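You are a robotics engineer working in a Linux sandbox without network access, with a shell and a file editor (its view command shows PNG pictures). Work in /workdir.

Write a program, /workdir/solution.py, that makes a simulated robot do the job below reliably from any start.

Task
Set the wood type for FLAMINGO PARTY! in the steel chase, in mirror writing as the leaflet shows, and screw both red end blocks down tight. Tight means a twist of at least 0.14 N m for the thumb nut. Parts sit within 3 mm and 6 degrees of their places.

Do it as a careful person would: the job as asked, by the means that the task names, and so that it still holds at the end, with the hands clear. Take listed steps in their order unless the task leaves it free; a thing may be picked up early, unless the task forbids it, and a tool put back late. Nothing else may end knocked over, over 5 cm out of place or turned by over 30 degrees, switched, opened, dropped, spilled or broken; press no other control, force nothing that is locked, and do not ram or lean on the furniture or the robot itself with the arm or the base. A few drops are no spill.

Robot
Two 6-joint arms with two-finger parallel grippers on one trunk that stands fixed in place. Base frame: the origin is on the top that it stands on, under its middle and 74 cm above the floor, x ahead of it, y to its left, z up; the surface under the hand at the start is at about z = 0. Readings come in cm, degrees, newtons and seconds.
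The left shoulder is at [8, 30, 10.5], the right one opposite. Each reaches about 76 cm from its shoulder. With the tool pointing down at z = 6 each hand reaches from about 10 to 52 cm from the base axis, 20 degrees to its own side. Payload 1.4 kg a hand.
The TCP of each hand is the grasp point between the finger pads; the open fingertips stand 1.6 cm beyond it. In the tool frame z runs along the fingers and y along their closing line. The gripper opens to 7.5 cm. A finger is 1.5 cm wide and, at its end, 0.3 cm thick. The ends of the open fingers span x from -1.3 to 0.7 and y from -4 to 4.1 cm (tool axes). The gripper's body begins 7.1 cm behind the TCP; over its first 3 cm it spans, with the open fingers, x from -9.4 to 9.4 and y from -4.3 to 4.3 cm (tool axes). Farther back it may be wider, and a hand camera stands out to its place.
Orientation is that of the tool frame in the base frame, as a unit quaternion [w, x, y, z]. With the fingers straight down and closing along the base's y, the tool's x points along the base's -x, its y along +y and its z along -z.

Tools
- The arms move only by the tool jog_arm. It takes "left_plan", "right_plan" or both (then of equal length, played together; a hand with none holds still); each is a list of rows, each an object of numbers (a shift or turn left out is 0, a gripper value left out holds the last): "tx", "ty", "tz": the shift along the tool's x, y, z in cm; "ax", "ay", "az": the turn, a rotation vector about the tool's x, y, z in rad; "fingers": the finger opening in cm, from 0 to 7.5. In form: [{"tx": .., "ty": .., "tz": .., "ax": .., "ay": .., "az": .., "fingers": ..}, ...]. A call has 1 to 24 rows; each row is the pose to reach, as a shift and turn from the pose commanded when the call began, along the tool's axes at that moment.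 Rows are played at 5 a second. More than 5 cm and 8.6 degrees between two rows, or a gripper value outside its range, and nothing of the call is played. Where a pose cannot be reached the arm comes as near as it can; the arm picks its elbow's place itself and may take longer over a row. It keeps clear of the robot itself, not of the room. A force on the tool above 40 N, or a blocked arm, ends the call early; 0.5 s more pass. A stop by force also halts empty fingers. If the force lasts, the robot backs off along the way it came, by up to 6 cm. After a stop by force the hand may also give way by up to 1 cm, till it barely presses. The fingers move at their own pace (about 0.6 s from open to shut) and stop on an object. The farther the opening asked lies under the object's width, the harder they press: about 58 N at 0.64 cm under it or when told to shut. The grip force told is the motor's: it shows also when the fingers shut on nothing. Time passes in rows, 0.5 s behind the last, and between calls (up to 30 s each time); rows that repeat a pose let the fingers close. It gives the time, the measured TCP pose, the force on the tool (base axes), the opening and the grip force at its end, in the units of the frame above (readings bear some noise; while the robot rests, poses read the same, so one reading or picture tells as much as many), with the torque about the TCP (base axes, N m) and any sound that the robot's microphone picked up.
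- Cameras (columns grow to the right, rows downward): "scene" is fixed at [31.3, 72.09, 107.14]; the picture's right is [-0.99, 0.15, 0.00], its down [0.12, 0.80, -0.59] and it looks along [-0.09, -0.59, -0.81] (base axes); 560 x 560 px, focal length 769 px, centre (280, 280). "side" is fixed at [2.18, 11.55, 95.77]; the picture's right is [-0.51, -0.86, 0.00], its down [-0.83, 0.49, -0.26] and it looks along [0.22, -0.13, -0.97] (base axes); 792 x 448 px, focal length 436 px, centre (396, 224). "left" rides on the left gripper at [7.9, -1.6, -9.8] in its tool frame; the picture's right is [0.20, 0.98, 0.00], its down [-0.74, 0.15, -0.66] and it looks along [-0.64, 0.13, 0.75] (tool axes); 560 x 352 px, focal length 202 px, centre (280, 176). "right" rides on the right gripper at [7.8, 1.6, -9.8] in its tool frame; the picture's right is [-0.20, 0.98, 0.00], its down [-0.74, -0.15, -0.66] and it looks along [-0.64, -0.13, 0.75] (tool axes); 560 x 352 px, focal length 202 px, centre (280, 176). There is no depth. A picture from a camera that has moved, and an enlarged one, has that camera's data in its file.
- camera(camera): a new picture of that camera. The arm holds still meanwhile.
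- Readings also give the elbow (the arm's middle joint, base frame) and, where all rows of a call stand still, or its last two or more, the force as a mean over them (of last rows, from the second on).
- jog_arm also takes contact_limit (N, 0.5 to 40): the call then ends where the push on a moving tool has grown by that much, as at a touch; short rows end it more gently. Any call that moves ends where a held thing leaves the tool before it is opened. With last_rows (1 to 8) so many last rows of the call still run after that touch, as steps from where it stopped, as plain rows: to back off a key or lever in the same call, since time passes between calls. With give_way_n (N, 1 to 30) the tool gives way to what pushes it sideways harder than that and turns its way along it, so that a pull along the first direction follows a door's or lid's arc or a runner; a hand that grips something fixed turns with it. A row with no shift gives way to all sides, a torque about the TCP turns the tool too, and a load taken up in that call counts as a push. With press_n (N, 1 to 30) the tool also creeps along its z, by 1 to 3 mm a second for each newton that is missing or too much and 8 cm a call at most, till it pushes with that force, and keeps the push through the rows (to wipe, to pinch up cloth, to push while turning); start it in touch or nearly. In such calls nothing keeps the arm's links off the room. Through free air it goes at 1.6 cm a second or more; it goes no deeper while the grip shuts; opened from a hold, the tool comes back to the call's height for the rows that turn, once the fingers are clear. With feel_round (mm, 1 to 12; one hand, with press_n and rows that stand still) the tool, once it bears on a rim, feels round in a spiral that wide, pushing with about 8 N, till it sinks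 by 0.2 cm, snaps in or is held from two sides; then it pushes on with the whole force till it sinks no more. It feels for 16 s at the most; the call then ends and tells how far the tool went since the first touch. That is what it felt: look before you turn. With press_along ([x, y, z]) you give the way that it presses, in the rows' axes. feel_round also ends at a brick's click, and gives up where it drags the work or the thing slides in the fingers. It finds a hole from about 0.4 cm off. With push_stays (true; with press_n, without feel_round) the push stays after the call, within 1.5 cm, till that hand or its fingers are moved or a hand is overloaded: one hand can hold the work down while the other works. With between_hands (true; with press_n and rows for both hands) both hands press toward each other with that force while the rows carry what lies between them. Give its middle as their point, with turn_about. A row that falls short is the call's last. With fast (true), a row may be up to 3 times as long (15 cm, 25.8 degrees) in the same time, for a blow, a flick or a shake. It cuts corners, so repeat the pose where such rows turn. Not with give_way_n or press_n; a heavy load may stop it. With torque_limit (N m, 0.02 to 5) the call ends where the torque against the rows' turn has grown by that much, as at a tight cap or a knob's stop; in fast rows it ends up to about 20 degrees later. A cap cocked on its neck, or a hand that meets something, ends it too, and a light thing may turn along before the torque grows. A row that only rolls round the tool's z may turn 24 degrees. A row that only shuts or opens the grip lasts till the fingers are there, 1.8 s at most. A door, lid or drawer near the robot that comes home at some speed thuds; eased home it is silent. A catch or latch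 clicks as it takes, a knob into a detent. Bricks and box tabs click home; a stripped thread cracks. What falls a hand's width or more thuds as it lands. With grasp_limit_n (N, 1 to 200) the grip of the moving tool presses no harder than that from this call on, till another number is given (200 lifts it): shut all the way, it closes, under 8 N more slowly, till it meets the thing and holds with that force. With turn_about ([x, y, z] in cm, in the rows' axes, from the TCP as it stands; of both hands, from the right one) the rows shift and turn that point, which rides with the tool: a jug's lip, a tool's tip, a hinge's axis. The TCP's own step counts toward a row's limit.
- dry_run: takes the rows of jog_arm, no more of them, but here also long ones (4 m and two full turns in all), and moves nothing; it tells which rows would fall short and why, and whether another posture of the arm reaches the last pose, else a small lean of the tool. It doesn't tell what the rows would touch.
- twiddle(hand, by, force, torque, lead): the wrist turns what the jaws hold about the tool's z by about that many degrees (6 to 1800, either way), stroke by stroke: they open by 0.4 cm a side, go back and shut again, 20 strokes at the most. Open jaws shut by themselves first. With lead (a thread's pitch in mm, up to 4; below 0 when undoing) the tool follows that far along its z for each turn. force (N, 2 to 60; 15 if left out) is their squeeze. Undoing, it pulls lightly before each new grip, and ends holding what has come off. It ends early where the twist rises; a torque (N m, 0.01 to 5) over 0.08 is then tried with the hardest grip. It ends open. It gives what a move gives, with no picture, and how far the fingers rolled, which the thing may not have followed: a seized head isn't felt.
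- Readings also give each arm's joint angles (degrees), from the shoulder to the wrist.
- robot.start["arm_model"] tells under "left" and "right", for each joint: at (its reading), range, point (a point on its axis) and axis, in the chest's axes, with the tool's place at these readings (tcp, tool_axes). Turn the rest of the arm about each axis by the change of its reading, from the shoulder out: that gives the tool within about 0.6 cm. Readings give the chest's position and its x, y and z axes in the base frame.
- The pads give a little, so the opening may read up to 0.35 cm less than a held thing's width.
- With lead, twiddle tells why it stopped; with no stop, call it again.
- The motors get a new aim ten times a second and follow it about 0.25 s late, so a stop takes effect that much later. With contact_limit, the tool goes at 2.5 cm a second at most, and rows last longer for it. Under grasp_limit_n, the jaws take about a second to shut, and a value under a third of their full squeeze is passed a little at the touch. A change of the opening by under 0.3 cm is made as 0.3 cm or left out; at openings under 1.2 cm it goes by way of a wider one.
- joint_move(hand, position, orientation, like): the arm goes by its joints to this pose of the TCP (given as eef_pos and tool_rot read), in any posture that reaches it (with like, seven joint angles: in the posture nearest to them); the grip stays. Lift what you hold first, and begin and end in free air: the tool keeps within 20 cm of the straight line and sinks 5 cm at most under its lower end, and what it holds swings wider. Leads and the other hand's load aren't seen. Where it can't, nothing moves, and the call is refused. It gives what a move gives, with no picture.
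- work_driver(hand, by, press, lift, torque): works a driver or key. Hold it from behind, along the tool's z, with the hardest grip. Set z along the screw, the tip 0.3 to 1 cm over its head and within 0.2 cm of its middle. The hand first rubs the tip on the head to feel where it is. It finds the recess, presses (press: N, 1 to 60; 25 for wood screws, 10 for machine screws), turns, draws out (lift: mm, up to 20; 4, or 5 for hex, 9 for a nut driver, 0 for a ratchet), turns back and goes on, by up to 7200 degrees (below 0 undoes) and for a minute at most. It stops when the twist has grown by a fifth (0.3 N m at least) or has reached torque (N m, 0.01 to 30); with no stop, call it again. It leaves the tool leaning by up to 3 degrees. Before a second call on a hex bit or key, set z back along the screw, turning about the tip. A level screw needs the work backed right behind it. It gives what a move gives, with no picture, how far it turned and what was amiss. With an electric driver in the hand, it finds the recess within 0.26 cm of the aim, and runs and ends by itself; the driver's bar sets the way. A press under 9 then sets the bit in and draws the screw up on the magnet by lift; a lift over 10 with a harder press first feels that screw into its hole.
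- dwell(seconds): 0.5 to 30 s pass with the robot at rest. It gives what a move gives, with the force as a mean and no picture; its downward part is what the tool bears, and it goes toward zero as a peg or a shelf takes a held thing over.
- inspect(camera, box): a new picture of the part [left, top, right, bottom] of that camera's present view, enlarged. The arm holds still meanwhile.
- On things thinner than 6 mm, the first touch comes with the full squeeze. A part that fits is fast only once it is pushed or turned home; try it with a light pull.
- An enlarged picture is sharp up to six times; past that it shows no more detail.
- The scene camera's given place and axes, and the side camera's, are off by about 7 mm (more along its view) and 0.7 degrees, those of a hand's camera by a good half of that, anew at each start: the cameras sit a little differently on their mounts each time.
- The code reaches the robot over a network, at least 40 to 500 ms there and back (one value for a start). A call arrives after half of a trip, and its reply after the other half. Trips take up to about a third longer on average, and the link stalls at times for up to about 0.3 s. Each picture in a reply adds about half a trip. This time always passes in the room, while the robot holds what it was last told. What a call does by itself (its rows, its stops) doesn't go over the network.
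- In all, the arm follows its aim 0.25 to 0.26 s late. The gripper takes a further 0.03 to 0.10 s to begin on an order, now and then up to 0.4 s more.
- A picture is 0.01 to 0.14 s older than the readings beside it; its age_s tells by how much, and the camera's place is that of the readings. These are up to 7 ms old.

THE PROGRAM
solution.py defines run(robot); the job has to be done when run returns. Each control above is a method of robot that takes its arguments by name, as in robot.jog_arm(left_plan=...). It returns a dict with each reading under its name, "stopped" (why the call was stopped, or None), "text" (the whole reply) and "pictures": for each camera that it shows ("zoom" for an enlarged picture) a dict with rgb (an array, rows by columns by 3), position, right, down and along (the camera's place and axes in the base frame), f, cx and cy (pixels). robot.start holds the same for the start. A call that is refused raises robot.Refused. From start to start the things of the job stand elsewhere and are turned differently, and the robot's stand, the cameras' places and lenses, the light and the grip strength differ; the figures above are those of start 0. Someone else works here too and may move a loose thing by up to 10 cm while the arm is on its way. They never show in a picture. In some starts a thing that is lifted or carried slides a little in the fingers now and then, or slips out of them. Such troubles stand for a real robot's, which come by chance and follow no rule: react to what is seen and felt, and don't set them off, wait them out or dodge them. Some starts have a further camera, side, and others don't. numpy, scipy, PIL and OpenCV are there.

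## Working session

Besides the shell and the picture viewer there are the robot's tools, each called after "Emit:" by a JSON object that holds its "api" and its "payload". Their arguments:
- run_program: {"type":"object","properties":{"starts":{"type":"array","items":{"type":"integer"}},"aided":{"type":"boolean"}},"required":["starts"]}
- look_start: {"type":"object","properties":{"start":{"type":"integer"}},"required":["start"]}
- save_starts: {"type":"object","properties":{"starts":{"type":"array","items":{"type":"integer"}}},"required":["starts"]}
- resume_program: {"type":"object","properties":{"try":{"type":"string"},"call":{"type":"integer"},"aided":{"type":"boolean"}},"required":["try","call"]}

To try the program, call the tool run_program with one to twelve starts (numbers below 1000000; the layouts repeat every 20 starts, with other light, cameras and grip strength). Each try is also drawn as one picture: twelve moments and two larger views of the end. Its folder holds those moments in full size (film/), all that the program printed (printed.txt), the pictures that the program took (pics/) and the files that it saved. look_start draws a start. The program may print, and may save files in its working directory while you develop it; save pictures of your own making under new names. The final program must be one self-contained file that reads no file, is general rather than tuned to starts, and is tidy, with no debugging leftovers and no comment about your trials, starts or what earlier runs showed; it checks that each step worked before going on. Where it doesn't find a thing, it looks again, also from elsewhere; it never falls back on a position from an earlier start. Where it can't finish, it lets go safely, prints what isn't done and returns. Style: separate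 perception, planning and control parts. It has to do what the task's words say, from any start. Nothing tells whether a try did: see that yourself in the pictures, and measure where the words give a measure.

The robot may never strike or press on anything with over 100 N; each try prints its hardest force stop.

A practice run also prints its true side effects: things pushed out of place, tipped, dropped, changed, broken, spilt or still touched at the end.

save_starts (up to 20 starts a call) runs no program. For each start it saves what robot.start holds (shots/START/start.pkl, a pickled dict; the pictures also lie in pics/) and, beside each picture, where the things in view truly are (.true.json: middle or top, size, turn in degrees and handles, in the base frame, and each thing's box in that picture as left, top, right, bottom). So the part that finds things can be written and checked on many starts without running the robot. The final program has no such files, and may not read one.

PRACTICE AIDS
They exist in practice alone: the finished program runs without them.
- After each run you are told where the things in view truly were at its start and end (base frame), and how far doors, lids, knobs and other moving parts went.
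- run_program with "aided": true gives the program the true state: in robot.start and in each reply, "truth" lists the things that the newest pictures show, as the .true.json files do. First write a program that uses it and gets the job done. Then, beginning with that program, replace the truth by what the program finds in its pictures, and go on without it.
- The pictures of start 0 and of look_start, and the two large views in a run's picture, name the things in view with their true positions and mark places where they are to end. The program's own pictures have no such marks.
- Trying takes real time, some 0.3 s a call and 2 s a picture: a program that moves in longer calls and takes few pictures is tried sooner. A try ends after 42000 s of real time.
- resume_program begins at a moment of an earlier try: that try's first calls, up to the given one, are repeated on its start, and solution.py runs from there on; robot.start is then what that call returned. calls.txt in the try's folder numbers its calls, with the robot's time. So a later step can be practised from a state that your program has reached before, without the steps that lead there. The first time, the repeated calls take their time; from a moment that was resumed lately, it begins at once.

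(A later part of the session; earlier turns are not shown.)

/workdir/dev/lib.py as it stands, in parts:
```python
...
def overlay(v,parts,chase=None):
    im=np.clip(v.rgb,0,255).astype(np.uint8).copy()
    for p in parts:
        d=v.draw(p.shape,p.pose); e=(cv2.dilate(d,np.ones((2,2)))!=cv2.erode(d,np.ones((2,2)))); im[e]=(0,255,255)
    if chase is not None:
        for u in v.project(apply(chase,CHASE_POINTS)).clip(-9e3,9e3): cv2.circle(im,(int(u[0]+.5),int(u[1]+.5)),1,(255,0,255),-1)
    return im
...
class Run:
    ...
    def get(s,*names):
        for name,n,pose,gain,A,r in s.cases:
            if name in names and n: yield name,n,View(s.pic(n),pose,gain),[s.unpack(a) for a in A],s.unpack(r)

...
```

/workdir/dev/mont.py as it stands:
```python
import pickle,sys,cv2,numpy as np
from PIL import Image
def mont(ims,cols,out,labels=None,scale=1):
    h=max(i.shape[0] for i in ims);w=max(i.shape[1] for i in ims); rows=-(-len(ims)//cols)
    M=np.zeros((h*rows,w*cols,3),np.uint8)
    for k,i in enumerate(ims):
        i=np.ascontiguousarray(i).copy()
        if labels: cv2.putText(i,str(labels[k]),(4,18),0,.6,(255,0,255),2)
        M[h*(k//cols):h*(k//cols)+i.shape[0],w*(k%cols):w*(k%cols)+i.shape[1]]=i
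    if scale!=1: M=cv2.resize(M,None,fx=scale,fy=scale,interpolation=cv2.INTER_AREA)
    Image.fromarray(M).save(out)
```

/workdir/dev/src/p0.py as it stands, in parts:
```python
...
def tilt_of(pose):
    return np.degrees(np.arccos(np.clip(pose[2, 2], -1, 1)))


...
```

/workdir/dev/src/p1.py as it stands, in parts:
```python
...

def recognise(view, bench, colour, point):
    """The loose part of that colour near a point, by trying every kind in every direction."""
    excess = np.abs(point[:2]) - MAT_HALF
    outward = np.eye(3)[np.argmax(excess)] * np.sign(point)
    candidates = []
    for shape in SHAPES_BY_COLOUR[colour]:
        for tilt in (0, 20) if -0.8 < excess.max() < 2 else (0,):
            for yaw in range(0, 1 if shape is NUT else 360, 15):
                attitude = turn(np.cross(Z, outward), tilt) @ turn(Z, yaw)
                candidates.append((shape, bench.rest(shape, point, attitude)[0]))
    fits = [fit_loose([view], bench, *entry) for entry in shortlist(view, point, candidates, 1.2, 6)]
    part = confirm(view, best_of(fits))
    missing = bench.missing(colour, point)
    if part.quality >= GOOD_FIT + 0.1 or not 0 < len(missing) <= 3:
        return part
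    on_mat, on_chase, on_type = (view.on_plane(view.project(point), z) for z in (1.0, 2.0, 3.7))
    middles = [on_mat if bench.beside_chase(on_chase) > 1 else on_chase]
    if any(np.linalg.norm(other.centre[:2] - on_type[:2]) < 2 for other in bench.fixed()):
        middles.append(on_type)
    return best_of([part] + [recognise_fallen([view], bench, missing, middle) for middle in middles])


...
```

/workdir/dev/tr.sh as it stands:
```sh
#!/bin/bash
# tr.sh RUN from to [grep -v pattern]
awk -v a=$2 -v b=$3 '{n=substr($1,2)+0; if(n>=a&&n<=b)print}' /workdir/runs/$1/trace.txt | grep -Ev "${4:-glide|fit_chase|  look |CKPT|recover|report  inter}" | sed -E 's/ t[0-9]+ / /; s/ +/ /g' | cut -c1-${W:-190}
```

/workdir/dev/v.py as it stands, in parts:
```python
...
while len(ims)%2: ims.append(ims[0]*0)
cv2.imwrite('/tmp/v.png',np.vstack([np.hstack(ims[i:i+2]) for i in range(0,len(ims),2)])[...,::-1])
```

View /workdir/runs/028_start10/film.png

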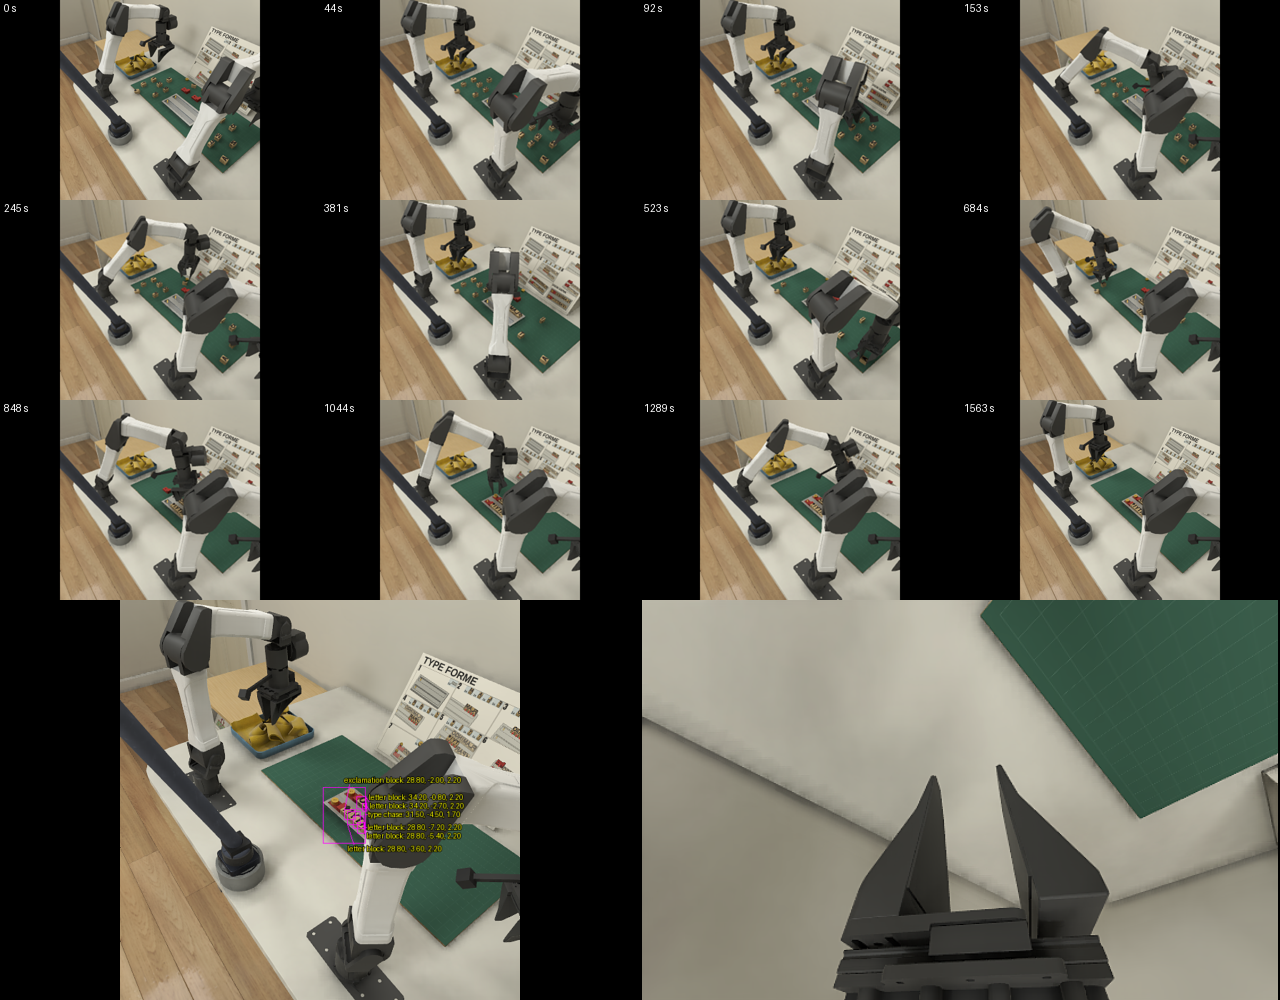

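```bash
cd /workdir/dev; W=170 ./tr.sh 028_start13 490 640 'look |CKPT' | head -150
```

```text
#490 glide right [-2.47 5.50 5.39 y88.9 t9.4] err [-0.01 -0.12 -0.17] [-0.3 0. 0.2] F [-1.4 -1.4 -1. ] w 2.51
#491 glide right [-2.47 5.50 5.39 y88.9 t9.4] err [-0.05 -0.03 0.09] [-0.1 0.1 -0.2] F [-1.1 -0.9 -0.2] w 2.51
#492 glide right [-2.47 5.50 4.14 y88.9 t9.4] err [-0.07 -0. 0.55] [-0.1 0.3 -0.1] F [-0.6 -0.3 6. ] w 2.51
#494 fit_chase -> [-5.10 0.13 -0.00 y-0.4 t0.0]
#495 fit_held -> <end block q0.86 [-2.37 8.51 2.07 y-0.3 t0.7]>
#496 glide right [-2.50 5.50 5.19 y88.7 t9.4] err [-0.01 -0.01 -0.01] [-0.3 0.1 -0. ] F [ 0.1 0.3 -0.8] w 2.51
#497 glide right [-2.43 5.67 5.17 y88.6 t10.1] err [ 0.02 -0.12 -0.04] [-0.3 0.1 -0.1] F [ 0.7 -0.3 -0.6] w 2.51
#498 glide right [-2.43 5.67 3.92 y88.6 t10.1] err [-0.09 -0.01 -0.02] [-0.2 0.1 -0. ] F [-0.6 -0.4 0.2] w 2.51
#500 fit_chase -> [-5.10 0.14 -0.00 y-0.4 t0.0]
#501 fit_held -> <end block q0.56 [-2.20 9.51 0.71 y-1.8 t4.9]>
#501 onto_stud [2.70 8.36 0.42 y0.0 t0.0] -> True
#502 glide right [-2.47 4.70 3.06 y90.0 t14.7] err [0.09 0.62 0.56] [ 1.4 -0.4 -0.4] F [0.5 1.2 5.4] w 2.51
#504 fit_chase -> [-5.09 0.16 -0.00 y-0.3 t0.0]
#505 fit_held -> <end block q0.79 [-2.18 10.52 0.36 y-1.1 t16.6]>
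#505 thread_on [2.70 8.31 0.42 y0.0 t0.0] -> True
#507 grip right 3.50 w 3.50 [-2.45 5.44 3.70 y89.6 t16.3]
#508 glide right [-2.45 5.44 6.20 y89.6 t16.3] err [-0.02 -0.04 -0.2 ] [-0.3 0.2 0.1] F [-0.3 0.3 -0.6] w 3.50
#508 bring_to_seat [2.70 8.31 0.42 y0.0 t0.0] -> None
#509 fit_chase -> [-5.09 0.15 -0.00 y-0.2 t0.0]
#510 fit_seated -> <end block q0.30 [-2.40 8.35 0.60 y-1.1 t1.2]>
#510 look_at_seat end block 0.00 -> <end block q0.30 [-2.40 8.35 0.60 y-1.1 t1.2]>
#510 install end block [2.70 8.31 0.42 y0.0 t0.0]
#510 find end block None -> None
#512 glide right [-2.48 5.40 6.48 y89.7 t16.0] err [-0.1 -0.03 -0.22] [-0. -0. -0.] F [ 0.3 0.2 -0.2] w 3.50
#513 glide right [-7.73 -1.66 11.60 y48.8 t0.0] err [-0.06 -0.05 0.02] [-0.1 0.2 0. ] F [-1.7 -0.3 -1.6] w 7.49
#514 fit_chase -> [-5.07 0.14 -0.00 y-0.0 t0.0]
#515 fit_seated -> <flamingo q0.75 [-7.80 -8.10 0.52 y0.7 t2.9]>
#516 fit_seated -> <P q0.82 [-7.77 -6.35 0.48 y-0.2 t0.9]>
#517 fit_seated -> <A q0.82 [-7.89 -4.61 0.52 y-1.2 t3.8]>
#518 fit_seated -> <R q0.77 [-7.76 -2.59 0.42 y0.1 t1.0]>
#519 fit_seated -> <T q0.70 [-7.89 -0.73 0.53 y0.3 t2.9]>
#520 fit_seated -> <Y q0.64 [-7.84 1.00 0.51 y0.6 t2.7]>
#520 fit_seated -> <! q0.68 [-7.85 2.66 0.44 y0.7 t2.0]>
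#521 fit_seated -> <balloon q0.77 [-7.70 3.99 0.42 y-1.0 t1.7]>
#521 proofread -> True
#522 choose_grasp end block [-2.70 8.31 0.42 y0.0 t0.0] -> (G(right c1.5 d1 o4.0 [6.06 8.23 2.64 y90.4 t10.2]) <end block q0.89 [6.02 10.95 -0.02 y0.5 t0.3]>)
#523 glide right [6.06 8.23 6.18 y90.4 t10.2] err [ 0.03 -0.02 -0.05] [-0.3 -0.2 -0.3] F [-1.8 -0.8 0.4] w 4.49
#524 fit_chase -> [-5.10 0.14 -0.00 y-0.1 t0.0]
#525 identify -> <end block q0.93 [5.99 10.99 0.00 y-0.1 t0.2]>
#526 glide right [5.98 8.28 4.09 y89.9 t9.8] err [-0.02 0.04 -0.05] [ 0.1 -0.1 0.2] F [ 0. -0.9 0.4] w 3.99
#527 glide right [5.98 8.28 2.69 y89.9 t9.8] err [-0.02 -0.08 -0. ] [-0.3 0.3 -0.1] F [-0.3 -0.4 -0.2] w 3.99
#528 grip right 0 w 2.51 [5.97 8.25 2.63 y89.7 t9.8]
#529 glide right [5.98 8.28 6.19 y89.9 t9.8] err [-0.02 -0.05 -0.35] [-0.2 0.3 0.2] F [-0.7 -0.4 -0.7] w 2.51
#529 fetch end block [-2.70 8.31 0.42 y0.0 t0.0] -> None
#531 glide right [-7.79 5.66 6.17 y89.9 t9.7] err [-0.01 -0.13 -0.06] [-0.2 0.2 0. ] F [ 0.8 0.7 -0.1] w 2.51
#532 fit_chase -> [-5.10 0.16 -0.00 y-0.2 t0.0]
#533 fit_held -> <end block q0.87 [-7.63 8.37 3.36 y0.5 t0.3]>
#534 glide right [-7.85 5.61 5.39 y88.9 t9.6] err [ 0.04 -0.05 0. ] [-0.2 0.3 0.1] F [ 0.5 -0.4 0.6] w 2.51
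#535 glide right [-7.85 5.61 4.14 y88.9 t9.6] err [-0.05 0.02 -0.13] [-0.2 0.2 0.1] F [-0.6 0.1 0.6] w 2.51
#537 fit_chase -> [-5.08 0.15 -0.00 y-0.1 t0.0]
#538 fit_held -> <end block q0.84 [-7.69 7.86 0.29 y-2.6 t34.1]>
#538 onto_stud [-2.70 8.36 0.42 y0.0 t0.0] -> True
#539 glide right [-7.89 4.08 2.36 y91.7 t43.5] err [0.06 0.73 0.68] [ 1.7 -0.2 -0. ] F [0.1 1.2 5.6] w 2.48
#541 fit_chase -> [-5.07 0.20 -0.00 y-0.1 t0.0]
#542 fit_held -> <end block q-0.89 [-7.87 8.93 0.85 y-0.2 t5.1]>
#543 glide right [-7.84 4.57 2.27 y91.7 t43.5] err [-0.01 0.35 0.74] [ 1.3 -0.1 0. ] F [-1.5 -3.7 8.1] w 2.48
#545 fit_chase -> [-5.07 0.22 -0.00 y-0.1 t0.0]
#546 fit_held -> <end block q-0.94 [-7.88 7.36 0.93 y0.3 t5.6]>
#547 glide right [-7.80 5.03 2.18 y91.7 t43.5] err [-0.12 0.09 0.82] [ 1. 1.2 -0.9] F [-3.1 -5.2 10.4] w 2.48
#549 fit_chase -> [-5.09 0.24 -0.00 y0.0 t0.0]
#550 fit_held -> <end block q-0.97 [-8.11 6.30 0.96 y-1.2 t6.4]>
#550 thread_on [-2.70 8.31 0.42 y0.0 t0.0] -> False
#552 glide right [-7.81 5.17 6.60 y90.2 t44.6] err [-0.02 0.03 -0.05] [-0.1 0.1 0. ] F [ 0.5 -0.4 -0.8] w 2.48
#553 glide right [0.07 0.06 11.60 y40.1 t0.0] err [-0.03 0.06 -0.08] [ 0.2 0.1 -0.1] F [-1.7 -0.5 -0.7] w 2.48
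#554 fit_chase -> [-5.07 0.17 -0.00 y-0.2 t0.0]
#554 find_chase -> [-5.07 0.17 -0.00 y-0.2 t0.0]
#554 look_at [0 0] -> True
#554 bring_to_seat RAISED Interrupted("the end block doesn't go into its place as it is held")
#555 grip right 0 w 2.48 [-0.01 0.26 11.52 y40.3 t0.4]
#555 recover -> None
#557 glide right [5.98 5.80 5.25 y91.5 t43.5] err [-0.04 -0.17 -0.16] [-0.5 0.3 -0.3] F [ 0.7 1.4 -0.8] w 2.48
#558 fit_chase -> [-5.12 0.21 -0.00 y-0.3 t0.0]
#559 fit_held -> <end block q0.25 [6.02 8.75 3.26 y-0.5 t1.1]>
#560 glide right [5.98 5.80 1.66 y91.5 t43.5] err [-0.03 -0.03 0.6 ] [-0.1 0. 0. ] F [-0.7 -1. 4.9] w 2.48
#562 grip right 4.00 w 3.99 [5.98 5.69 2.33 y91.6 t43.4]
#563 glide right [5.98 5.69 6.33 y91.6 t43.4] err [-0.01 -0.09 -0.16] [-0.1 0.2 -0.1] F [-0.3 1. -0.5] w 3.99
#563 put_aside [-2.70 8.31 0.42 y0.0 t0.0] -> None
#563 find end block [5.98 9.03 0.59] -> None
#565 glide right [-7.77 -1.59 11.60 y48.9 t0.0] err [ 0.11 0.17 -0. ] [ 0.5 -0.1 0.2] F [-0.2 0.3 -0.6] w 7.49
#566 fit_chase -> [-5.08 0.19 -0.00 y-0.1 t0.0]
#567 fit_seated -> <flamingo q0.73 [-7.83 -8.05 0.56 y0.6 t2.9]>
#568 fit_seated -> <P q0.81 [-7.78 -6.27 0.48 y0.1 t1.2]>
#569 fit_seated -> <A q0.81 [-7.91 -4.55 0.53 y-1.0 t3.7]>
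#570 fit_seated -> <R q0.76 [-7.77 -2.55 0.45 y0.0 t1.0]>
#571 fit_seated -> <T q0.66 [-7.91 -0.72 0.59 y0.5 t3.0]>
#572 fit_seated -> <Y q0.73 [-7.82 1.06 0.47 y0.8 t2.1]>
#572 fit_seated -> <! q0.80 [-7.87 2.60 0.52 y0.6 t2.7]>
#573 fit_seated -> <balloon q0.79 [-7.83 4.00 0.46 y0.4 t1.9]>
#573 proofread -> True
#574 choose_grasp end block [-2.70 8.31 0.42 y0.0 t0.0] -> (G(right c1.5 d1 o4.0 [6.00 6.44 2.68 y90.0 t10.0]) <end block q1.00 [6.00 9.15 0.00 y0.0 t0.0]>)
#575 glide right [6.00 6.44 6.18 y90.0 t10.0] err [-0.07 0.06 -0.06] [ 0. 0. -0.3] F [-0.8 -0.1 -0.4] w 4.49
#576 fit_chase -> [-5.10 0.17 -0.00 y-0.2 t0.0]
#577 identify -> <end block q0.92 [6.05 9.17 -0.02 y1.5 t0.2]>
#578 glide right [6.12 6.47 4.07 y91.5 t9.8] err [ 0.05 -0.02 -0. ] [-0.1 -0.2 -0. ] F [-0.7 0.5 1.1] w 3.99
#579 glide right [6.12 6.47 2.67 y91.5 t9.8] err [-0.05 -0.1 0.04] [-0.1 -0.2 0. ] F [ 0. -0.5 0.3] w 3.99
#580 grip right 0 w 2.48 [6.10 6.37 2.64 y91.5 t9.8]
#581 glide right [6.12 6.47 6.19 y91.5 t9.8] err [-0.07 0.02 -0.3 ] [-0.2 0.3 0.1] F [-0.6 -0.4 -0.9] w 2.48
#581 fetch end block [-2.70 8.31 0.42 y0.0 t0.0] -> None
#583 glide right [-7.78 5.68 6.22 y89.8 t9.9] err [-0.08 -0.04 -0.13] [-0.2 0.4 0.1] F [0.9 1. 0.5] w 2.48
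#584 fit_chase -> [-5.09 0.17 -0.00 y-0.2 t0.0]
#585 fit_held -> <end block q0.88 [-7.72 8.53 3.31 y0.2 t0.9]>
#586 glide right [-7.86 5.65 5.46 y89.3 t9.3] err [-0.03 -0.03 -0.02] [0.1 0.2 0.1] F [-0.2 -1.1 0.1] w 2.48
#587 glide right [-7.86 5.65 4.21 y89.3 t9.3] err [-0.08 -0.12 0.51] [0.1 0.2 0.1] F [ 0.7 -1.1 5.7] w 2.48
#589 fit_chase -> [-5.07 0.17 -0.00 y-0.1 t0.0]
#590 fit_held -> <end block q0.86 [-7.80 8.57 2.05 y0.2 t0.3]>
#591 glide right [-7.90 5.56 5.21 y89.4 t9.5] err [ 0.02 -0. 0.01] [ 0.1 -0.3 -0. ] F [ 1.3 1. -0.3] w 2.48
#592 glide right [-7.83 5.82 5.20 y89.0 t9.8] err [-0.08 -0.09 -0.04] [-0.2 0.1 0. ] F [-0.2 -0.9 0. ] w 2.48
#593 glide right [-7.83 5.82 3.95 y89.0 t9.8] err [-0.05 -0.15 -0.02] [-0.1 0.1 -0. ] F [-0.2 0.1 -0.1] w 2.48
#595 fit_chase -> [-5.06 0.17 -0.00 y-0.1 t0.0]
#596 fit_held -> <end block q0.76 [-7.70 8.07 0.43 y-1.3 t31.2]>
#596 onto_stud [-2.70 8.36 0.42 y0.0 t0.0] -> True
#597 glide right [-7.88 4.15 2.29 y90.0 t40.9] err [0.02 0.8 0.79] [ 1.9 -1.1 0.8] F [-1. 0.6 5. ] w 2.48
#599 fit_chase -> [-5.07 0.20 -0.00 y-0.1 t0.0]
#600 fit_held -> <end block q-0.78 [-7.82 7.79 0.67 y-0.8 t11.8]>
#601 glide right [-7.85 4.62 2.19 y90.0 t40.9] err [0.01 0.38 0.87] [ 1.7 -0.2 0.5] F [-1.8 -2.6 7.5] w 2.48
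#603 fit_chase -> [-5.09 0.22 -0.00 y-0.1 t0.0]
#604 fit_held -> <end block q-0.80 [-7.83 7.68 0.44 y1.3 t16.1]>
#605 glide right [-7.83 5.07 2.09 y90.0 t40.9] err [-0.03 0.15 0.97] [ 0.8 0.4 -0.5] F [-2.8 -4.3 8.1] w 2.51
#607 fit_chase -> [-5.08 0.17 -0.00 y-0.0 t0.0]
#608 fit_held -> <end block q-0.77 [-7.77 7.70 0.35 y0.8 t17.6]>
#608 thread_on [-2.70 8.31 0.42 y0.0 t0.0] -> False
#610 glide right [-7.79 5.23 6.65 y89.3 t41.8] err [ 0.07 -0.05 0.06] [ 0.1 -0.2 -0.2] F [ 0. -0.2 -0.7] w 2.51
#611 glide right [0.07 0.06 11.60 y40.1 t0.0] err [-0.08 0.02 -0.08] [-0. -0.1 0.1] F [-1.5 -0.4 -0.7] w 2.51
#612 fit_chase -> [-5.06 0.18 0.00 y-0.2 t0.0]
#612 find_chase -> [-5.06 0.18 0.00 y-0.2 t0.0]
#612 look_at [0 0] -> True
#612 bring_to_seat RAISED Interrupted("the end block doesn't go into its place as it is held")
#613 grip right 0 w 2.51 [-0.13 0.28 11.49 y40.5 t0.3]
#613 recover -> None
#615 glide right [5.98 5.92 5.11 y90.1 t40.9] err [ 0.09 -0.15 -0.03] [-0.3 -0.2 -0.2] F [ 0.9 1.8 -0.3] w 2.51
#616 fit_chase -> [-5.11 0.23 -0.00 y-0.4 t0.0]
#617 fit_held -> <end block q0.22 [6.19 8.77 3.42 y-0.4 t1.4]>
#618 glide right [5.98 5.92 1.68 y90.1 t40.9] err [-0. -0.07 0.63] [-0.2 0.1 -0.2] F [-0.3 -0.9 3.3] w 2.51
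#620 grip right 4.00 w 3.99 [6.04 5.83 2.39 y89.6 t40.7]
#621 glide right [6.04 5.83 6.39 y89.6 t40.7] err [ 0.08 -0.01 -0.08] [ 0.1 -0.1 -0. ] F [-0.5 -0.8 -0.5] w 3.99
#621 put_aside [-2.70 8.31 0.42 y0.0 t0.0] -> None
#621 find end block [6.08 9.05 0.77] -> None
#623 glide right [-7.76 -1.57 11.60 y48.9 t0.0] err [0.03 0.03 0.05] [ 0.3 -0. 0.1] F [ 0.3 0.7 -0.3] w 7.49
#624 fit_chase -> [-5.08 0.19 -0.00 y-0.1 t0.0]
#625 fit_seated -> <flamingo q0.77 [-7.83 -8.03 0.56 y0.6 t3.2]>
#626 fit_seated -> <P q0.83 [-7.78 -6.35 0.48 y-0.3 t1.1]>
#627 fit_seated -> <A q0.82 [-7.89 -4.55 0.49 y-1.1 t3.6]>
#628 fit_seated -> <R q0.78 [-7.77 -2.52 0.44 y0.1 t0.8]>
#629 fit_seated -> <T q0.70 [-7.90 -0.71 0.59 y0.4 t2.7]>
#630 fit_seated -> <Y q0.72 [-7.87 1.13 0.54 y0.9 t2.7]>
#630 fit_seated -> <! q0.75 [-7.88 2.63 0.51 y0.3 t2.9]>
#631 fit_seated -> <balloon q0.84 [-7.81 4.01 0.47 y0.3 t1.8]>
#631 proofread -> True
#632 choose_grasp end block [-2.70 8.31 0.42 y0.0 t0.0] -> (G(right c1.5 d1 o4.0 [6.00 6.55 2.65 y90.0 t0.0]) <end block q1.00 [6.00 9.15 0.00 y-0.0 t0.0]>)
#633 glide right [6.00 6.55 6.15 y90.0 t0.0] err [-0.05 0.03 0.16] [ 0.1 0. -0.3] F [-1.1 -1. -0.4] w 4.49
```

```bash
cd /workdir/dev; cat v.py; cat > t59.py <<'E'
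from lib import *
import sys
r=Run(sys.argv[1]); want=[int(a) for a in sys.argv[2:]]; ims=[]
for name,n,v,A,res in r.get('fit_held','fit_seated','identify','recognise'):
    if n in want:
        im=overlay(v,[res]); im=cv2.resize(im,(420,264),interpolation=cv2.INTER_AREA); cv2.putText(im,f'{n} q{res.quality:.2f} t{tilt_of(res.pose):.0f}',(3,14),0,.5,(255,255,0),1); ims.append(im)
while len(ims)%3: ims.append(ims[0]*0)
cv2.imwrite('/tmp/v.png',np.vstack([np.hstack(ims[i:i+3]) for i in range(0,len(ims),3)])[...,::-1])
E
python t59.py 028_start13 495 501 505 510 533 538 542 546 559 590 596 600
```

```text
import sys
from lib import *
r=Run(sys.argv[1]); ims=[]
for n in sys.argv[2:]:
    n=int(n)
    while not r.calls[n][2].get('pictures'): n+=1
    im=r.pic(n)['rgb'].copy(); im=cv2.resize(im,(560,352)); cv2.putText(im,str(n),(5,20),0,0.7,(255,0,255),2); ims.append(im)
while len(ims)%2: ims.append(ims[0]*0)
cv2.imwrite('/tmp/v.png',np.vstack([np.hstack(ims[i:i+2]) for i in range(0,len(ims),2)])[...,::-1])
```

View /tmp/v.png

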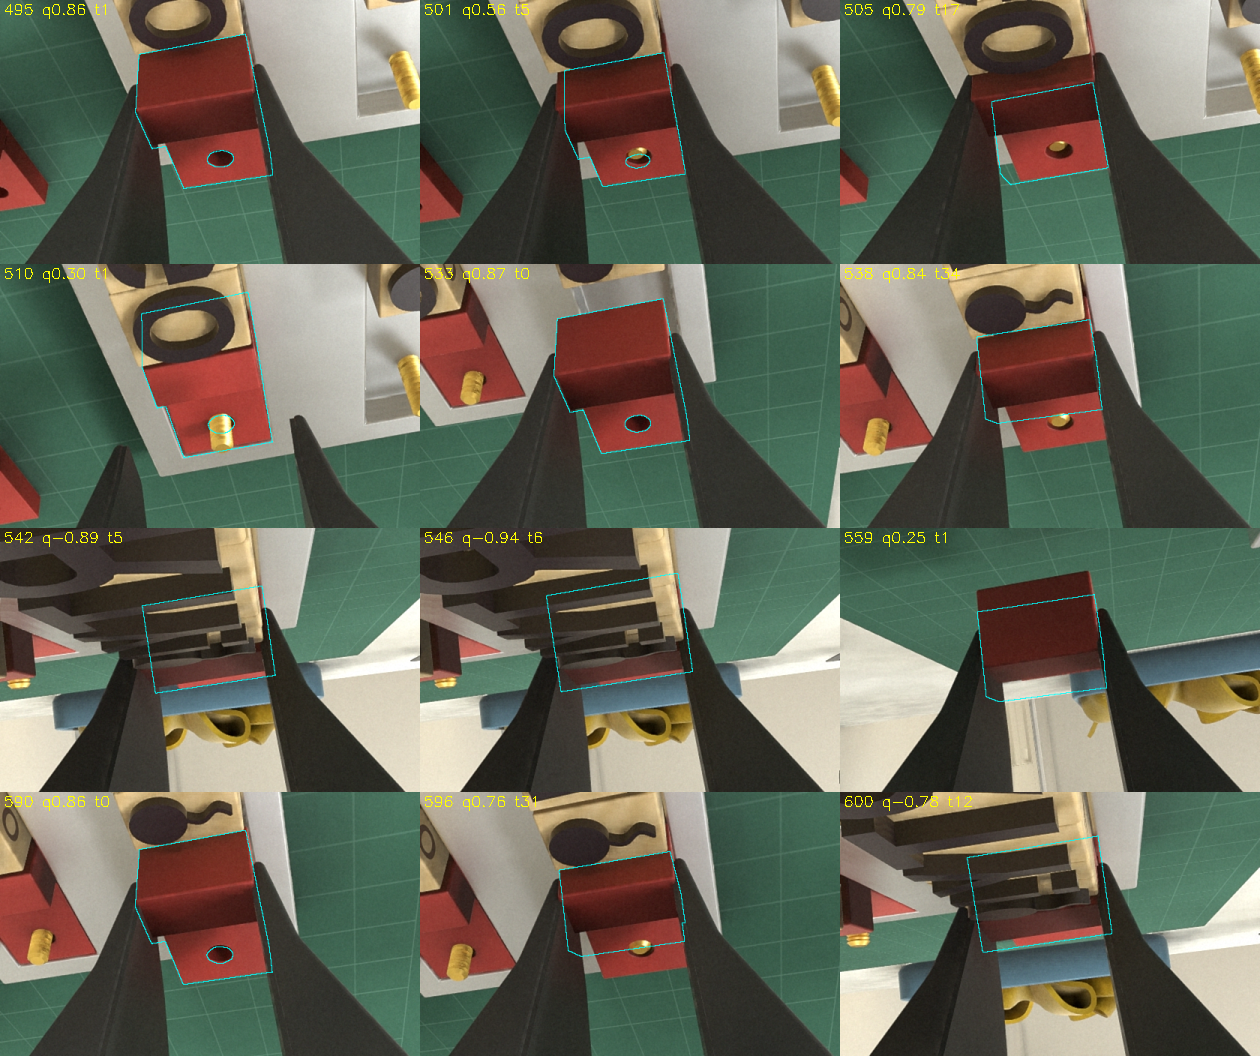

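```bash
cd /workdir/dev; W=170 ./tr.sh 028_start13 633 760 'CKPT|fit_seated' | head -120
```

```text
#633 glide right [6.00 6.55 6.15 y90.0 t0.0] err [-0.05 0.03 0.16] [ 0.1 0. -0.3] F [-1.1 -1. -0.4] w 4.49
#634 look right V1 [5.80 6.70 6.35 y89.9 t0.1]
#634 fit_chase -> [-5.09 0.19 -0.00 y-0.2 t0.0]
#635 identify -> <end block q0.93 [6.18 9.20 -0.02 y0.4 t0.2]>
#636 glide right [6.19 6.61 4.09 y90.4 t0.2] err [-0.08 -0.03 0.28] [ 0.3 0.1 -0.3] F [-0.8 0.6 0.2] w 3.99
#637 glide right [6.19 6.61 4.09 y90.4 t0.2] err [-0.09 -0.06 -0.22] [-0.5 0.2 0.4] F [-0.6 0.1 0.8] w 3.99
#638 glide right [6.19 6.61 4.09 y90.4 t0.2] err [ 0.07 -0.01 -0.17] [-0.1 0. 0.1] F [-0.5 0.3 -1.1] w 3.99
#639 glide right [6.19 6.61 2.64 y90.4 t0.2] err [ 0.11 -0.05 -0.11] [-0. -0.1 0. ] F [ 0.4 -0.2 0.7] w 3.99
#640 grip right 0 w 2.51 [6.22 6.51 2.40 y90.5 t0.5]
#641 glide right [6.19 6.61 6.16 y90.4 t0.2] err [-0.07 0.08 -0.46] [-0.3 0.4 0.2] F [-0.7 0.1 -0.1] w 2.51
#641 fetch end block [-2.70 8.31 0.42 y0.0 t0.0] -> None
#643 glide right [-7.77 5.86 6.04 y89.8 t0.0] err [ 0.02 0.05 -0.08] [-0.5 0.2 0.3] F [ 1.1 1.1 -0.4] w 2.51
#644 look right V1 [-7.59 5.80 5.96 y89.8 t0.6]
#644 fit_chase -> [-5.08 0.19 -0.00 y-0.2 t0.0]
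#645 fit_held -> <end block q0.90 [-7.55 8.63 3.42 y0.4 t0.8]>
#646 glide right [-7.84 5.77 5.26 y89.2 t1.3] err [ 0.1 -0.05 0.03] [ 0.1 -0. 0. ] F [-0.2 0. -0.6] w 2.51
#647 glide right [-7.84 5.77 4.01 y89.2 t1.3] err [ 0.09 -0.03 0.01] [ 0.2 -0. -0.2] F [-0.1 -0.8 0.4] w 2.51
#649 look right V1 [-7.73 5.77 3.94 y89.1 t1.0]
#649 fit_chase -> [-5.07 0.18 -0.00 y-0.3 t0.0]
#650 fit_held -> <end block q0.69 [-7.65 8.56 1.40 y-0.4 t0.6]>
#650 onto_stud [-2.70 8.36 0.42 y0.0 t0.0] -> True
#651 glide right [-7.81 5.76 2.97 y89.3 t1.6] err [-0.02 0.05 0.56] [ 0.5 -0.3 -0.1] F [0.2 0.1 7.5] w 2.51
#653 look right V1 [-7.75 5.77 3.65 y89.1 t1.0]
#653 fit_chase -> [-5.07 0.20 -0.00 y-0.3 t0.0]
#654 fit_held -> <end block q0.86 [-7.45 7.93 -0.21 y-2.1 t37.7]>
#654 thread_on [-2.70 8.31 0.42 y0.0 t0.0] -> True
#656 grip right 3.50 w 3.50 [-7.68 5.75 3.62 y89.0 t0.9]
#657 glide right [-7.68 5.75 6.62 y89.0 t0.9] err [ 0.02 -0.02 -0.11] [-0.2 -0.2 0. ] F [-0.2 0.8 0.2] w 3.50
#657 bring_to_seat [-2.70 8.31 0.42 y0.0 t0.0] -> None
#658 look right V1 [-7.69 5.81 6.47 y89.1 t1.0]
#658 fit_chase -> [-5.07 0.17 -0.00 y-0.2 t0.0]
#661 glide right [0.07 0.06 11.60 y40.2 t0.0] err [ 0.18 -0.05 -0.17] [-0.2 -0.4 0.2] F [-1.6 -1.1 -0.3] w 7.49
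#662 look right V1 [0.24 0.03 11.50 y40.5 t0.5]
#662 find_chase -> None
#663 recognise -> <end block? q0.77 [-7.86 6.29 2.82 y179.6 t16.0]>
#663 look_at [0 0] -> True
#664 glide right [-9.01 -39.00 11.10 y-50.8 t0.0] err [-0. -0.07 0.02] [-0.2 -0.1 -0. ] F [ 1. -0.6 0.8] w 7.49
#665 look scene V1
#666 recognise -> <N? q-0.19 [-0.11 36.31 -0.60 y-9.7 t0.0]>
#667 look side V1
#670 glide right [-5.94 0.07 11.60 y48.3 t0.0] err [-0.06 -0.04 -0.08] [-0.1 0.3 -0.3] F [-0.9 -0.7 0. ] w 7.49
#671 look right V1 [-5.91 -0.03 11.54 y47.8 t0.4]
#671 find_chase -> None
#672 recognise -> <end block? q0.80 [-7.88 5.40 2.33 y-138.6 t88.0]>
#672 look_at [-6 0] -> True
#674 glide right [10.77 0.46 8.60 y30.8 t0.0] err [ 0.02 -0.04 0.11] [ 0.1 -0.2 0.6] F [-0.3 -0.2 -0.3] w 7.49
#675 look right V1 [10.60 0.59 8.70 y31.8 t0.1]
#675 find_chase -> None
#675 look_at [10 0] -> True
#677 glide right [-19.98 0.09 11.60 y78.4 t0.0] err [-0.12 -0.06 -0. ] [ 0.1 0.2 -0.2] F [ 0.6 1. -0.3] w 7.49
#678 look right V1 [-19.97 0.02 11.65 y77.9 t0.1]
#678 find_chase -> None
#678 look_at [-20 0] -> True
#680 glide right [-5.16 -13.70 8.60 y19.4 t0.0] err [-0.06 -0. 0.14] [ 0.1 -0.4 0.9] F [ 0.1 1.3 -0.2] w 7.49
#681 look right V1 [-5.21 -13.59 8.76 y20.5 t0.5]
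#681 find_chase -> None
#681 look_at [ -6 -14] -> True
#683 glide right [10.09 -13.98 11.60 y10.6 t0.0] err [ 0.04 -0.02 -0.01] [ 0.2 0.1 -0.1] F [-0.4 1.1 0.1] w 7.49
#684 look right V1 [10.13 -14.08 11.50 y10.4 t0.2]
#684 find_chase -> None
#684 look_at [ 10 -14] -> True
#685 glide right [-9.02 -39.00 11.10 y-50.9 t0.0] err [-0.06 -0.09 0.05] [0.2 0.2 0.1] F [0.1 0. 0.1] w 7.49
#688 glide left [-20.92 -4.85 11.39 y-84.2 t30.0] err [ 0.07 0.16 -0.05] [ 0.2 0.4 -0.1] F [0. 1.7 0.1] w 7.49
#689 look left V1 [-20.80 -4.66 11.30 y-84.3 t29.9]
#689 find_chase -> None
#689 look_at [-20 -14] -> True
#691 glide left [-5.94 13.93 11.60 y-52.5 t0.0] err [ 0. -0.16 -0.12] [ 0.2 -0.2 -0.4] F [-0.1 0.3 0.3] w 7.49
#692 look left V1 [-6.04 13.58 11.37 y-53.0 t0.2]
#692 find_chase -> None
#693 recognise -> <end block? q0.86 [-9.07 6.69 2.26 y-154.4 t88.8]>
#693 look_at [-6 14] -> True
#695 glide left [6.82 16.27 11.55 y-35.5 t15.0] err [-0.08 0.02 -0. ] [0.1 0.1 0.4] F [-1.4 -1.1 0.2] w 7.49
#696 look left V1 [6.64 16.33 11.76 y-35.2 t15.0]
#696 find_chase -> None
#696 look_at [10 14] -> True
#698 glide left [-19.98 13.91 11.60 y-78.0 t0.0] err [ 0.12 -0.08 -0.04] [-0.1 -0.1 0.1] F [ 1. -0.6 1.1] w 7.49
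#699 look left V1 [-19.75 13.88 11.36 y-77.6 t0.1]
#699 find_chase -> None
#699 look_at [-20 14] -> True
#700 glide left [-1.37 39.26 11.10 y0.0 t0.0] err [0.01 0.07 0.06] [ 0.4 -0.2 0.2] F [ 1.5 -0.6 -0.2] w 7.49
#703 glide right [-5.92 -28.04 11.60 y-22.7 t0.0] err [-0.1 0. -0.06] [ 0.1 -0.2 -0.4] F [ 0.6 -0.8 0.3] w 7.49
#704 look right V1 [-5.99 -28.13 11.60 y-23.4 t0.4]
#704 find_chase -> None
#704 look_at [ -6 -28] -> True
#706 glide right [10.09 -28.02 11.60 y-12.6 t0.0] err [-0.05 -0.04 -0.07] [0. 0.3 0.2] F [-1.1 -0.1 -0.5] w 7.49
#707 look right V1 [10.00 -28.10 11.56 y-12.5 t0.4]
#707 find_chase -> None
#707 look_at [ 10 -28] -> True
#708 ! dry_run None {'right hand would fall short': "row 6 (row 6: the arm would meet the robot's body; short by 1.7 cm and 3.0 degrees; no clear posture reaches the last
#709 ! dry_run None {'right hand would fall short': "row 6 (row 6: the arm would meet the robot's body; short by 4.0 cm and 6.0 degrees; no clear posture reaches the last
#711 glide right [-19.96 -28.08 11.60 y-61.3 t0.0] err [-0.04 0.02 -0.04] [-0.3 0.2 0.5] F [0. 0.1 0. ] w 7.49
#712 look right V1 [-19.94 -28.05 11.59 y-60.5 t0.4]
#712 find_chase -> None
#712 look_at [-20 -28] -> True
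#713 glide right [-9.00 -39.00 11.10 y-50.9 t0.0] err [-0.15 0.04 -0.15] [ 0.5 0.3 -0.6] F [-0.6 1.1 0. ] w 7.49
#716 glide left [-5.92 27.95 11.60 y-30.2 t0.0] err [-0.09 -0.02 -0.04] [-0.2 0. -0.1] F [1. 0.3 0.3] w 7.49
#717 look left V1 [-5.99 27.87 11.65 y-30.3 t0.5]
#717 find_chase -> None
#718 recognise -> <end block? q0.56 [-7.36 3.29 1.04 y-174.5 t9.0]>
#718 look_at [-6 28] -> True
#720 glide left [10.85 27.73 8.60 y-17.7 t0.0] err [-0.12 0.01 0.01] [ 0. 0.1 -0. ] F [-2.4 -0.2 -0.6] w 7.49
#721 look left V1 [10.67 27.52 8.72 y-18.0 t0.2]
#721 find_chase -> None
#721 look_at [10 28] -> True
#722 glide left [-1.35 39.26 11.10 y0.0 t0.0] err [0.19 0.01 0.05] [0.2 0.1 0.3] F [0.9 0.8 0. ] w 7.49
#726 glide right [-20.33 24.10 11.55 y85.1 t15.0] err [ 0. 0.01 -0.02] [0.1 0.1 0.2] F [ 0.3 -0.9 0. ] w 7.49
#727 look right V1 [-20.04 23.92 11.48 y84.8 t14.8]
#727 find_chase -> None
#727 look_at [-20 28] -> True
#730 glide right [-5.94 -42.07 11.60 y-50.0 t0.0] err [ 0.01 -0. 0.01] [0. 0.3 0.1] F [ 0.7 0.1 -0.3] w 7.49
#731 look right V1 [-5.77 -42.06 11.65 y-49.5 t0.2]
#731 find_chase -> None
#731 look_at [ -6 -42] -> True
#733 glide right [10.76 -42.48 8.60 y-32.3 t0.0] err [ 0.07 -0.04 0.13] [-0.2 -0. -0.4] F [-0.4 0.3 -0.2] w 7.49
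#734 look right V0 [10.77 -42.61 8.68 y-32.9 t0.3]
#734 look_at [ 10 -42] -> True
#736 ! jog_arm stopped in row 6 (right hand): the arm was blocked; the commanded pose is now the measured one {'the right forearm leant on something, up to 18 N': '', 'st
#736 travel RAISED Interrupted('the right arm was stopped: stopped in row 6 (right hand): the arm was blocked; the commanded pose is now the measured one')
#736 recover -> None
#737 look right V0 [-3.27 -47.09 11.99 y-51.8 t0.6]
```

```bash
cd /workdir/dev; python - <<'E'
from lib import *
r=Run('028_start13')
for n in (733,736,815):
    print(n,r.calls[n][2]['text'][:900]); print(len(r.calls[n][1].get('right_plan',[])))
E
W=170 ./tr.sh 028_start13 810 817 'CKPT|fit_seated'; python v.py 028_start13 737 734; ls ../runs/028_start13/film; cat src/p2.py
```

```text
733 t: 1008.0
left_eef_pos: [30.02, 29.78, 11.64]
left_tool_rot: [-0.01, -0.007, 1.0, -0.013]
left_wrist_force: [1.1, -0.6, 0.2]
left_torque: [0.03, 0.0, -0.01]
left_width: 7.49
left_finger_force: 0.0
left_joint angles: [-0.6, 3.6, 0.0, 103.0, 74.5, 88.5, 0.2]
left_elbow: [9.71, 30.0, 36.89]
right_eef_pos: [41.92, -52.9, 9.14]
right_tool_rot: [0.026, 0.285, 0.958, 0.008]
right_wrist_force: [-0.4, 0.3, -0.2]
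right_torque: [-0.02, 0.0, 0.0]
right_width: 7.49
right_finger_force: 0.1
right_joint angles: [-33.2, 46.2, 0.0, 47.2, 83.9, 88.3, 0.0]
right_elbow: [23.6, -41.5, 28.81]
right joints allow a turn about the tool's z of: [120.0, -120.0]
chest position: [-0.01, -0.01, 10.5]
chest axes: [[1.0, 0.0, 0.0], [0.0, 1.0, 0.0], [0.0, 0.0, 1.0]]
8
736 t: 1010.5
left_eef_pos: [30.0, 29.75, 11.64]
left_tool_rot: [-0.01, -0.007, 1.0, -0.013]
left_wrist_force: [-0.2, 0.4, 0.3]
left_torque: [0.0, 0.02, 0.02]
left_width: 7.49
left_finger_force: 0.1
left_joint angles: [-0.5, 3.6, 0.0, 103.0, 74.5, 88.5, 0.3]
left_elbow: [9.71, 30.0, 36.89]
right_eef_pos: [27.72, -57.55, 12.48]
right_tool_rot: [0.021, 0.438, 0.899, 0.006]
right_wrist_force: [0.2, 1.5, -0.1]
right_torque: [-0.01, 0.03, 0.04]
right_width: 7.49
right_finger_force: 0.0
right_joint angles: [-52.5, 26.1, 0.0, 72.2, 79.9, 88.3, -0.5]
right_elbow: [14.32, -40.79, 34.19]
right joints allow a turn about the tool's z of: [120.0, -120.0]
the right forearm leant on something, up to 18 N
chest position: [-0.01, -0.01, 10.5]
chest axes: [[1.0, 0.0, 0.0], [0.0, 1.0, 0.0], [0.0, 0.0, 1.0]]
stops so far: 1
stopped in row 6 (right hand): the arm was blocked; the commanded pose is now the measur
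11
815 t: 1134.0
left_eef_pos: [29.78, 29.76, 11.69]
left_tool_rot: [-0.008, -0.005, 1.0, -0.011]
left_wrist_force: [0.1, -0.1, 0.5]
left_torque: [0.0, 0.02, 0.02]
left_width: 7.49
left_finger_force: 0.0
left_joint angles: [-0.4, 3.0, 0.0, 103.6, 74.4, 88.7, 0.2]
left_elbow: [9.4, 29.99, 36.91]
right_eef_pos: [23.56, -57.0, 12.81]
right_tool_rot: [0.017, 0.477, 0.879, 0.006]
right_wrist_force: [-0.5, 0.6, 0.0]
right_torque: [0.01, 0.01, 0.0]
right_width: 7.49
right_finger_force: 0.0
right_joint angles: [-57.6, 19.6, 0.0, 80.6, 78.4, 88.5, -0.6]
right_elbow: [11.8, -39.2, 35.4]
right joints allow a turn about the tool's z of: [120.0, -120.0]
the right forearm leant on something, up to 33 N
chest position: [-0.01, -0.01, 10.5]
chest axes: [[1.0, -0.0001, 0.0], [0.0001, 1.0, 0.0], [0.0, 0.0, 1.0]]
stops so far: 2
stopped in row 7 (right hand): the arm was blocked; the commanded pose is now the mea
11
#810 look right V1 [-5.70 -42.22 11.47 y-49.6 t0.3]
#810 find_chase -> None
#810 look_at [ -6 -42] -> True
#812 glide right [10.76 -42.48 8.60 y-32.3 t0.0] err [-0.05 -0.07 0.17] [-0.3 -0.1 -0.6] F [-2.3 1.4 -0.1] w 7.49
#813 look right V0 [10.67 -42.67 8.77 y-33.1 t0.3]
#813 look_at [ 10 -42] -> True
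#815 ! jog_arm stopped in row 7 (right hand): the arm was blocked; the commanded pose is now the measured one {'the right forearm leant on something, up to 33 N': '', 'st
#815 travel RAISED Interrupted('the right arm was stopped: stopped in row 7 (right hand): the arm was blocked; the commanded pose is now the measured one')
#815 recover -> None
#816 look right V0 [-7.36 -46.48 12.34 y-56.7 t1.0]
00_0s.png
01_49s.png
02_84s.png
03_140s.png
04_225s.png
05_317s.png
06_496s.png
07_650s.png
08_805s.png
09_957s.png
10_1084s.png
11_1259s.png
# ======================================================================================
# Arm models: kinematics, and what the cameras teach about the true arms
# ======================================================================================

SIDES = ('left', 'right')
FINGER_REACH = 1.6                      # fingertips beyond the TCP
FINGERTIP_CORNER = (0.62, 0.12, 1.55)   # what the hand's camera sees: x, y beyond the pad, z


class Kinematics:
    """One arm as its motors see it, in the base frame. Works on many postures at once."""
    JOINTS = [0, 1, 3, 4, 5, 6]

    def __init__(self, start, side):
        model = start['arm_model'][side]
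        chest = np.array(start['chest position'], float)
        self.home, self.limits, points, axes = (np.array(model[key], float)[self.JOINTS]
                                                for key in ('at', 'range', 'point', 'axis'))
        self.points, self.axes = points + chest, unit(axes)
        left, _, right = np.linalg.svd(np.array(model['tool_axes'], float).T)
        self.home_tool = frame(left @ right, model['tcp'] + chest)
        self.generators = np.zeros((6, 4, 4))
        for generator, point, axis in zip(self.generators, self.points, self.axes):
            generator[:3] = np.c_[skew(axis), np.cross(point, axis)]

    def forward(self, joints):
        """Tool poses, and the joints' twists as columns."""
        angles = np.radians(joints - self.home)[..., None, None]
        pose = np.broadcast_to(np.eye(4), angles.shape[:-3] + (4, 4))
        twists = []
        for i, generator in enumerate(self.generators):
            axis = pose[..., :3, :3] @ self.axes[i]
            point = pose[..., :3, :3] @ self.points[i] + pose[..., :3, 3]
            twists.append(np.concatenate([np.cross(point, axis), axis], -1))
            angle = angles[..., i, :, :]
            pose = pose @ (np.eye(4) + np.sin(angle) * generator
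                           + (1 - np.cos(angle)) * generator @ generator)
        return pose @ self.home_tool, np.stack(twists, -1)

    def tool(self, joints):
        return self.forward(joints)[0]

    def inverse(self, goals, near=None):
        """Joints for each pose, and how far they stay from their limits (negative: no way)."""
        goals = np.asarray(goals)
        joints = np.tile(self.home if near is None else near, (len(goals), 1))
        if near is None:
            wrists = goals[:, :3, 3] + goals[:, :3, :3] @ apply(inv(self.home_tool), self.points[5])
            bearing = np.degrees(np.arctan2(*(wrists - self.points[0]).T[1::-1]))
            heading = np.degrees(np.arctan2(-goals[:, 0, 1], goals[:, 1, 1]))
            joints[:, 0] = self.axes[0, 2] * bearing
            joints[:, 5] = self.axes[5, 2] * wrap(heading - bearing)
        lever = 15.0
        for _ in range(25):
            poses, twists = self.forward(joints)
            spin = Rotation.from_matrix(goals[:, :3, :3] @ poses[:, :3, :3].swapaxes(1, 2))
            error = np.c_[goals[:, :3, 3] - poses[:, :3, 3], lever * spin.as_rotvec()]
            if np.abs(error).max() < 1e-3:
                break
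            linear = twists[:, :3] + np.cross(twists[:, 3:], poses[:, :3, 3:], axis=1)
            jacobian = np.concatenate([linear, lever * twists[:, 3:]], 1)
            normal = jacobian.swapaxes(1, 2) @ jacobian + 0.2 * np.eye(6)
            step = np.degrees(np.linalg.solve(normal, jacobian.swapaxes(1, 2) @ error[..., None]))
            joints += step[..., 0] / np.maximum(1, np.abs(step).max(1) / 25)
        room = np.minimum(joints - self.limits[:, 0], self.limits[:, 1] - joints).min(1)
        return joints, np.where(np.abs(error).max(1) < 0.02, room, -99.0)


class Calibration:
    """A Kalman filter for where one arm's fingers and camera truly are in the world.

    Its state holds a step of the base's pose, steady offsets and passing play of the joints,
    the sag of shoulder and elbow, and a step of the camera on its mount.
    """
    BASE, OFFSET, PLAY, SAG, MOUNT = (slice(*ends) for ends in
                                      ((0, 6), (6, 12), (12, 18), (18, 20), (20, 26)))
    PLAY_SIGMA = np.radians(0.13)

    def __init__(self, kinematics, told_camera, base):
        self.kinematics, self.rough_base = kinematics, base
        self.rough_mount = inv(kinematics.home_tool) @ told_camera
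        self.state = np.zeros(26)
        self.covariance = np.diag(np.r_[spread((1.5, 1.5, 0.15), (0.1, 0.1, 1.5)),
                                        np.radians([1.8] * 6), [self.PLAY_SIGMA] * 6,
                                        np.radians([1.0] * 2), spread(0.4, 0.45)] ** 2)
        self.last_joints = kinematics.home

    @property
    def base(self):
        return self.rough_base @ exp6(self.state[self.BASE])

    @property
    def foot(self):
        """Where the arm stands."""
        return apply(self.base, self.kinematics.points[0])[:2]

    @property
    def mount(self):
        return self.rough_mount @ exp6(self.state[self.MOUNT])

    def loads(self, joints):
        """For each joint, its share of the two sags: how far out the hand hangs from it."""
        tool, twists = self.kinematics.forward(joints)
        sinking = -(twists[..., 2, :] + np.cross(twists[..., 3:, :], tool[..., :3, 3:], axis=-2)[..., 2, :])
        return sinking[..., None] * np.eye(6)[:, 1:3] / 30

    def joint_errors(self, joints):
        return np.degrees(self.state[self.OFFSET] + self.state[self.PLAY]
                          + self.loads(joints) @ self.state[self.SAG])

    def tool(self, joints):
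        return self.base @ self.kinematics.tool(joints + self.joint_errors(joints))

    def joints_for(self, poses, near=None):
        """Motor angles that put the true tool at these poses, and their room to the limits."""
        true, room = self.kinematics.inverse(inv(self.base) @ np.asarray(poses), near)
        joints = true - self.joint_errors(true)
        limits = self.kinematics.limits
        left = np.minimum(joints - limits[:, 0], limits[:, 1] - joints).min(1)
        return joints, np.where(room > -99, left, room)

    def camera(self, joints):
        """The camera's expected pose, and how a step of the state moves it."""
        tool, twists = self.kinematics.forward(joints + self.joint_errors(joints))
        to_camera = adjoint(inv(tool @ self.mount))
        by_joint = to_camera @ twists
        jacobian = np.c_[to_camera, by_joint, by_joint, by_joint @ self.loads(joints), np.eye(6)]
        return self.base @ tool @ self.mount, jacobian

    def expect(self, joints):
        """Lets the play fade over the way since the last look; gives the camera's pose and doubt."""
        kept = np.ones(26)
        kept[self.PLAY] = np.exp(-np.abs(joints - self.last_joints) / 6 - 0.05)
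        self.last_joints = joints
        self.state *= kept
        self.covariance = self.covariance * np.outer(kept, kept) + np.diag(1 - kept ** 2) * self.PLAY_SIGMA ** 2
        pose, jacobian = self.camera(joints)
        return pose, jacobian @ self.covariance @ jacobian.T

    def correct(self, miss, jacobian, noise, gate):
        doubt = np.linalg.inv(jacobian @ self.covariance @ jacobian.T + noise)
        if miss @ doubt @ miss > gate:
            return False
        gain = self.covariance @ jacobian.T @ doubt
        self.state += gain @ miss
        self.covariance -= gain @ jacobian @ self.covariance
        return True

    def saw_camera_at(self, joints, pose, information):
        expected, jacobian = self.camera(joints)
        noise = 4 * np.linalg.inv(information) + np.diag(spread(0.01, 0.03) ** 2)
        return self.correct(log6(inv(expected) @ pose), jacobian, noise, 150)

    def saw_fingertip(self, corner, direction):
        """Takes in where the camera, at a focal length of one, has a point given in the tool frame."""
        own = Camera((1, 1), 1.0, (0, 0), self.mount)
        jacobian = np.zeros((2, 26))
        jacobian[:, self.MOUNT] = -own.pull(np.eye(4), np.array([corner] * 2), np.eye(2)) @ adjoint(own.pose)
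        noise = np.eye(2) * (0.025 * own.scale(corner)) ** 2
        return self.correct(direction - own.project(corner), jacobian, noise, 30)
```

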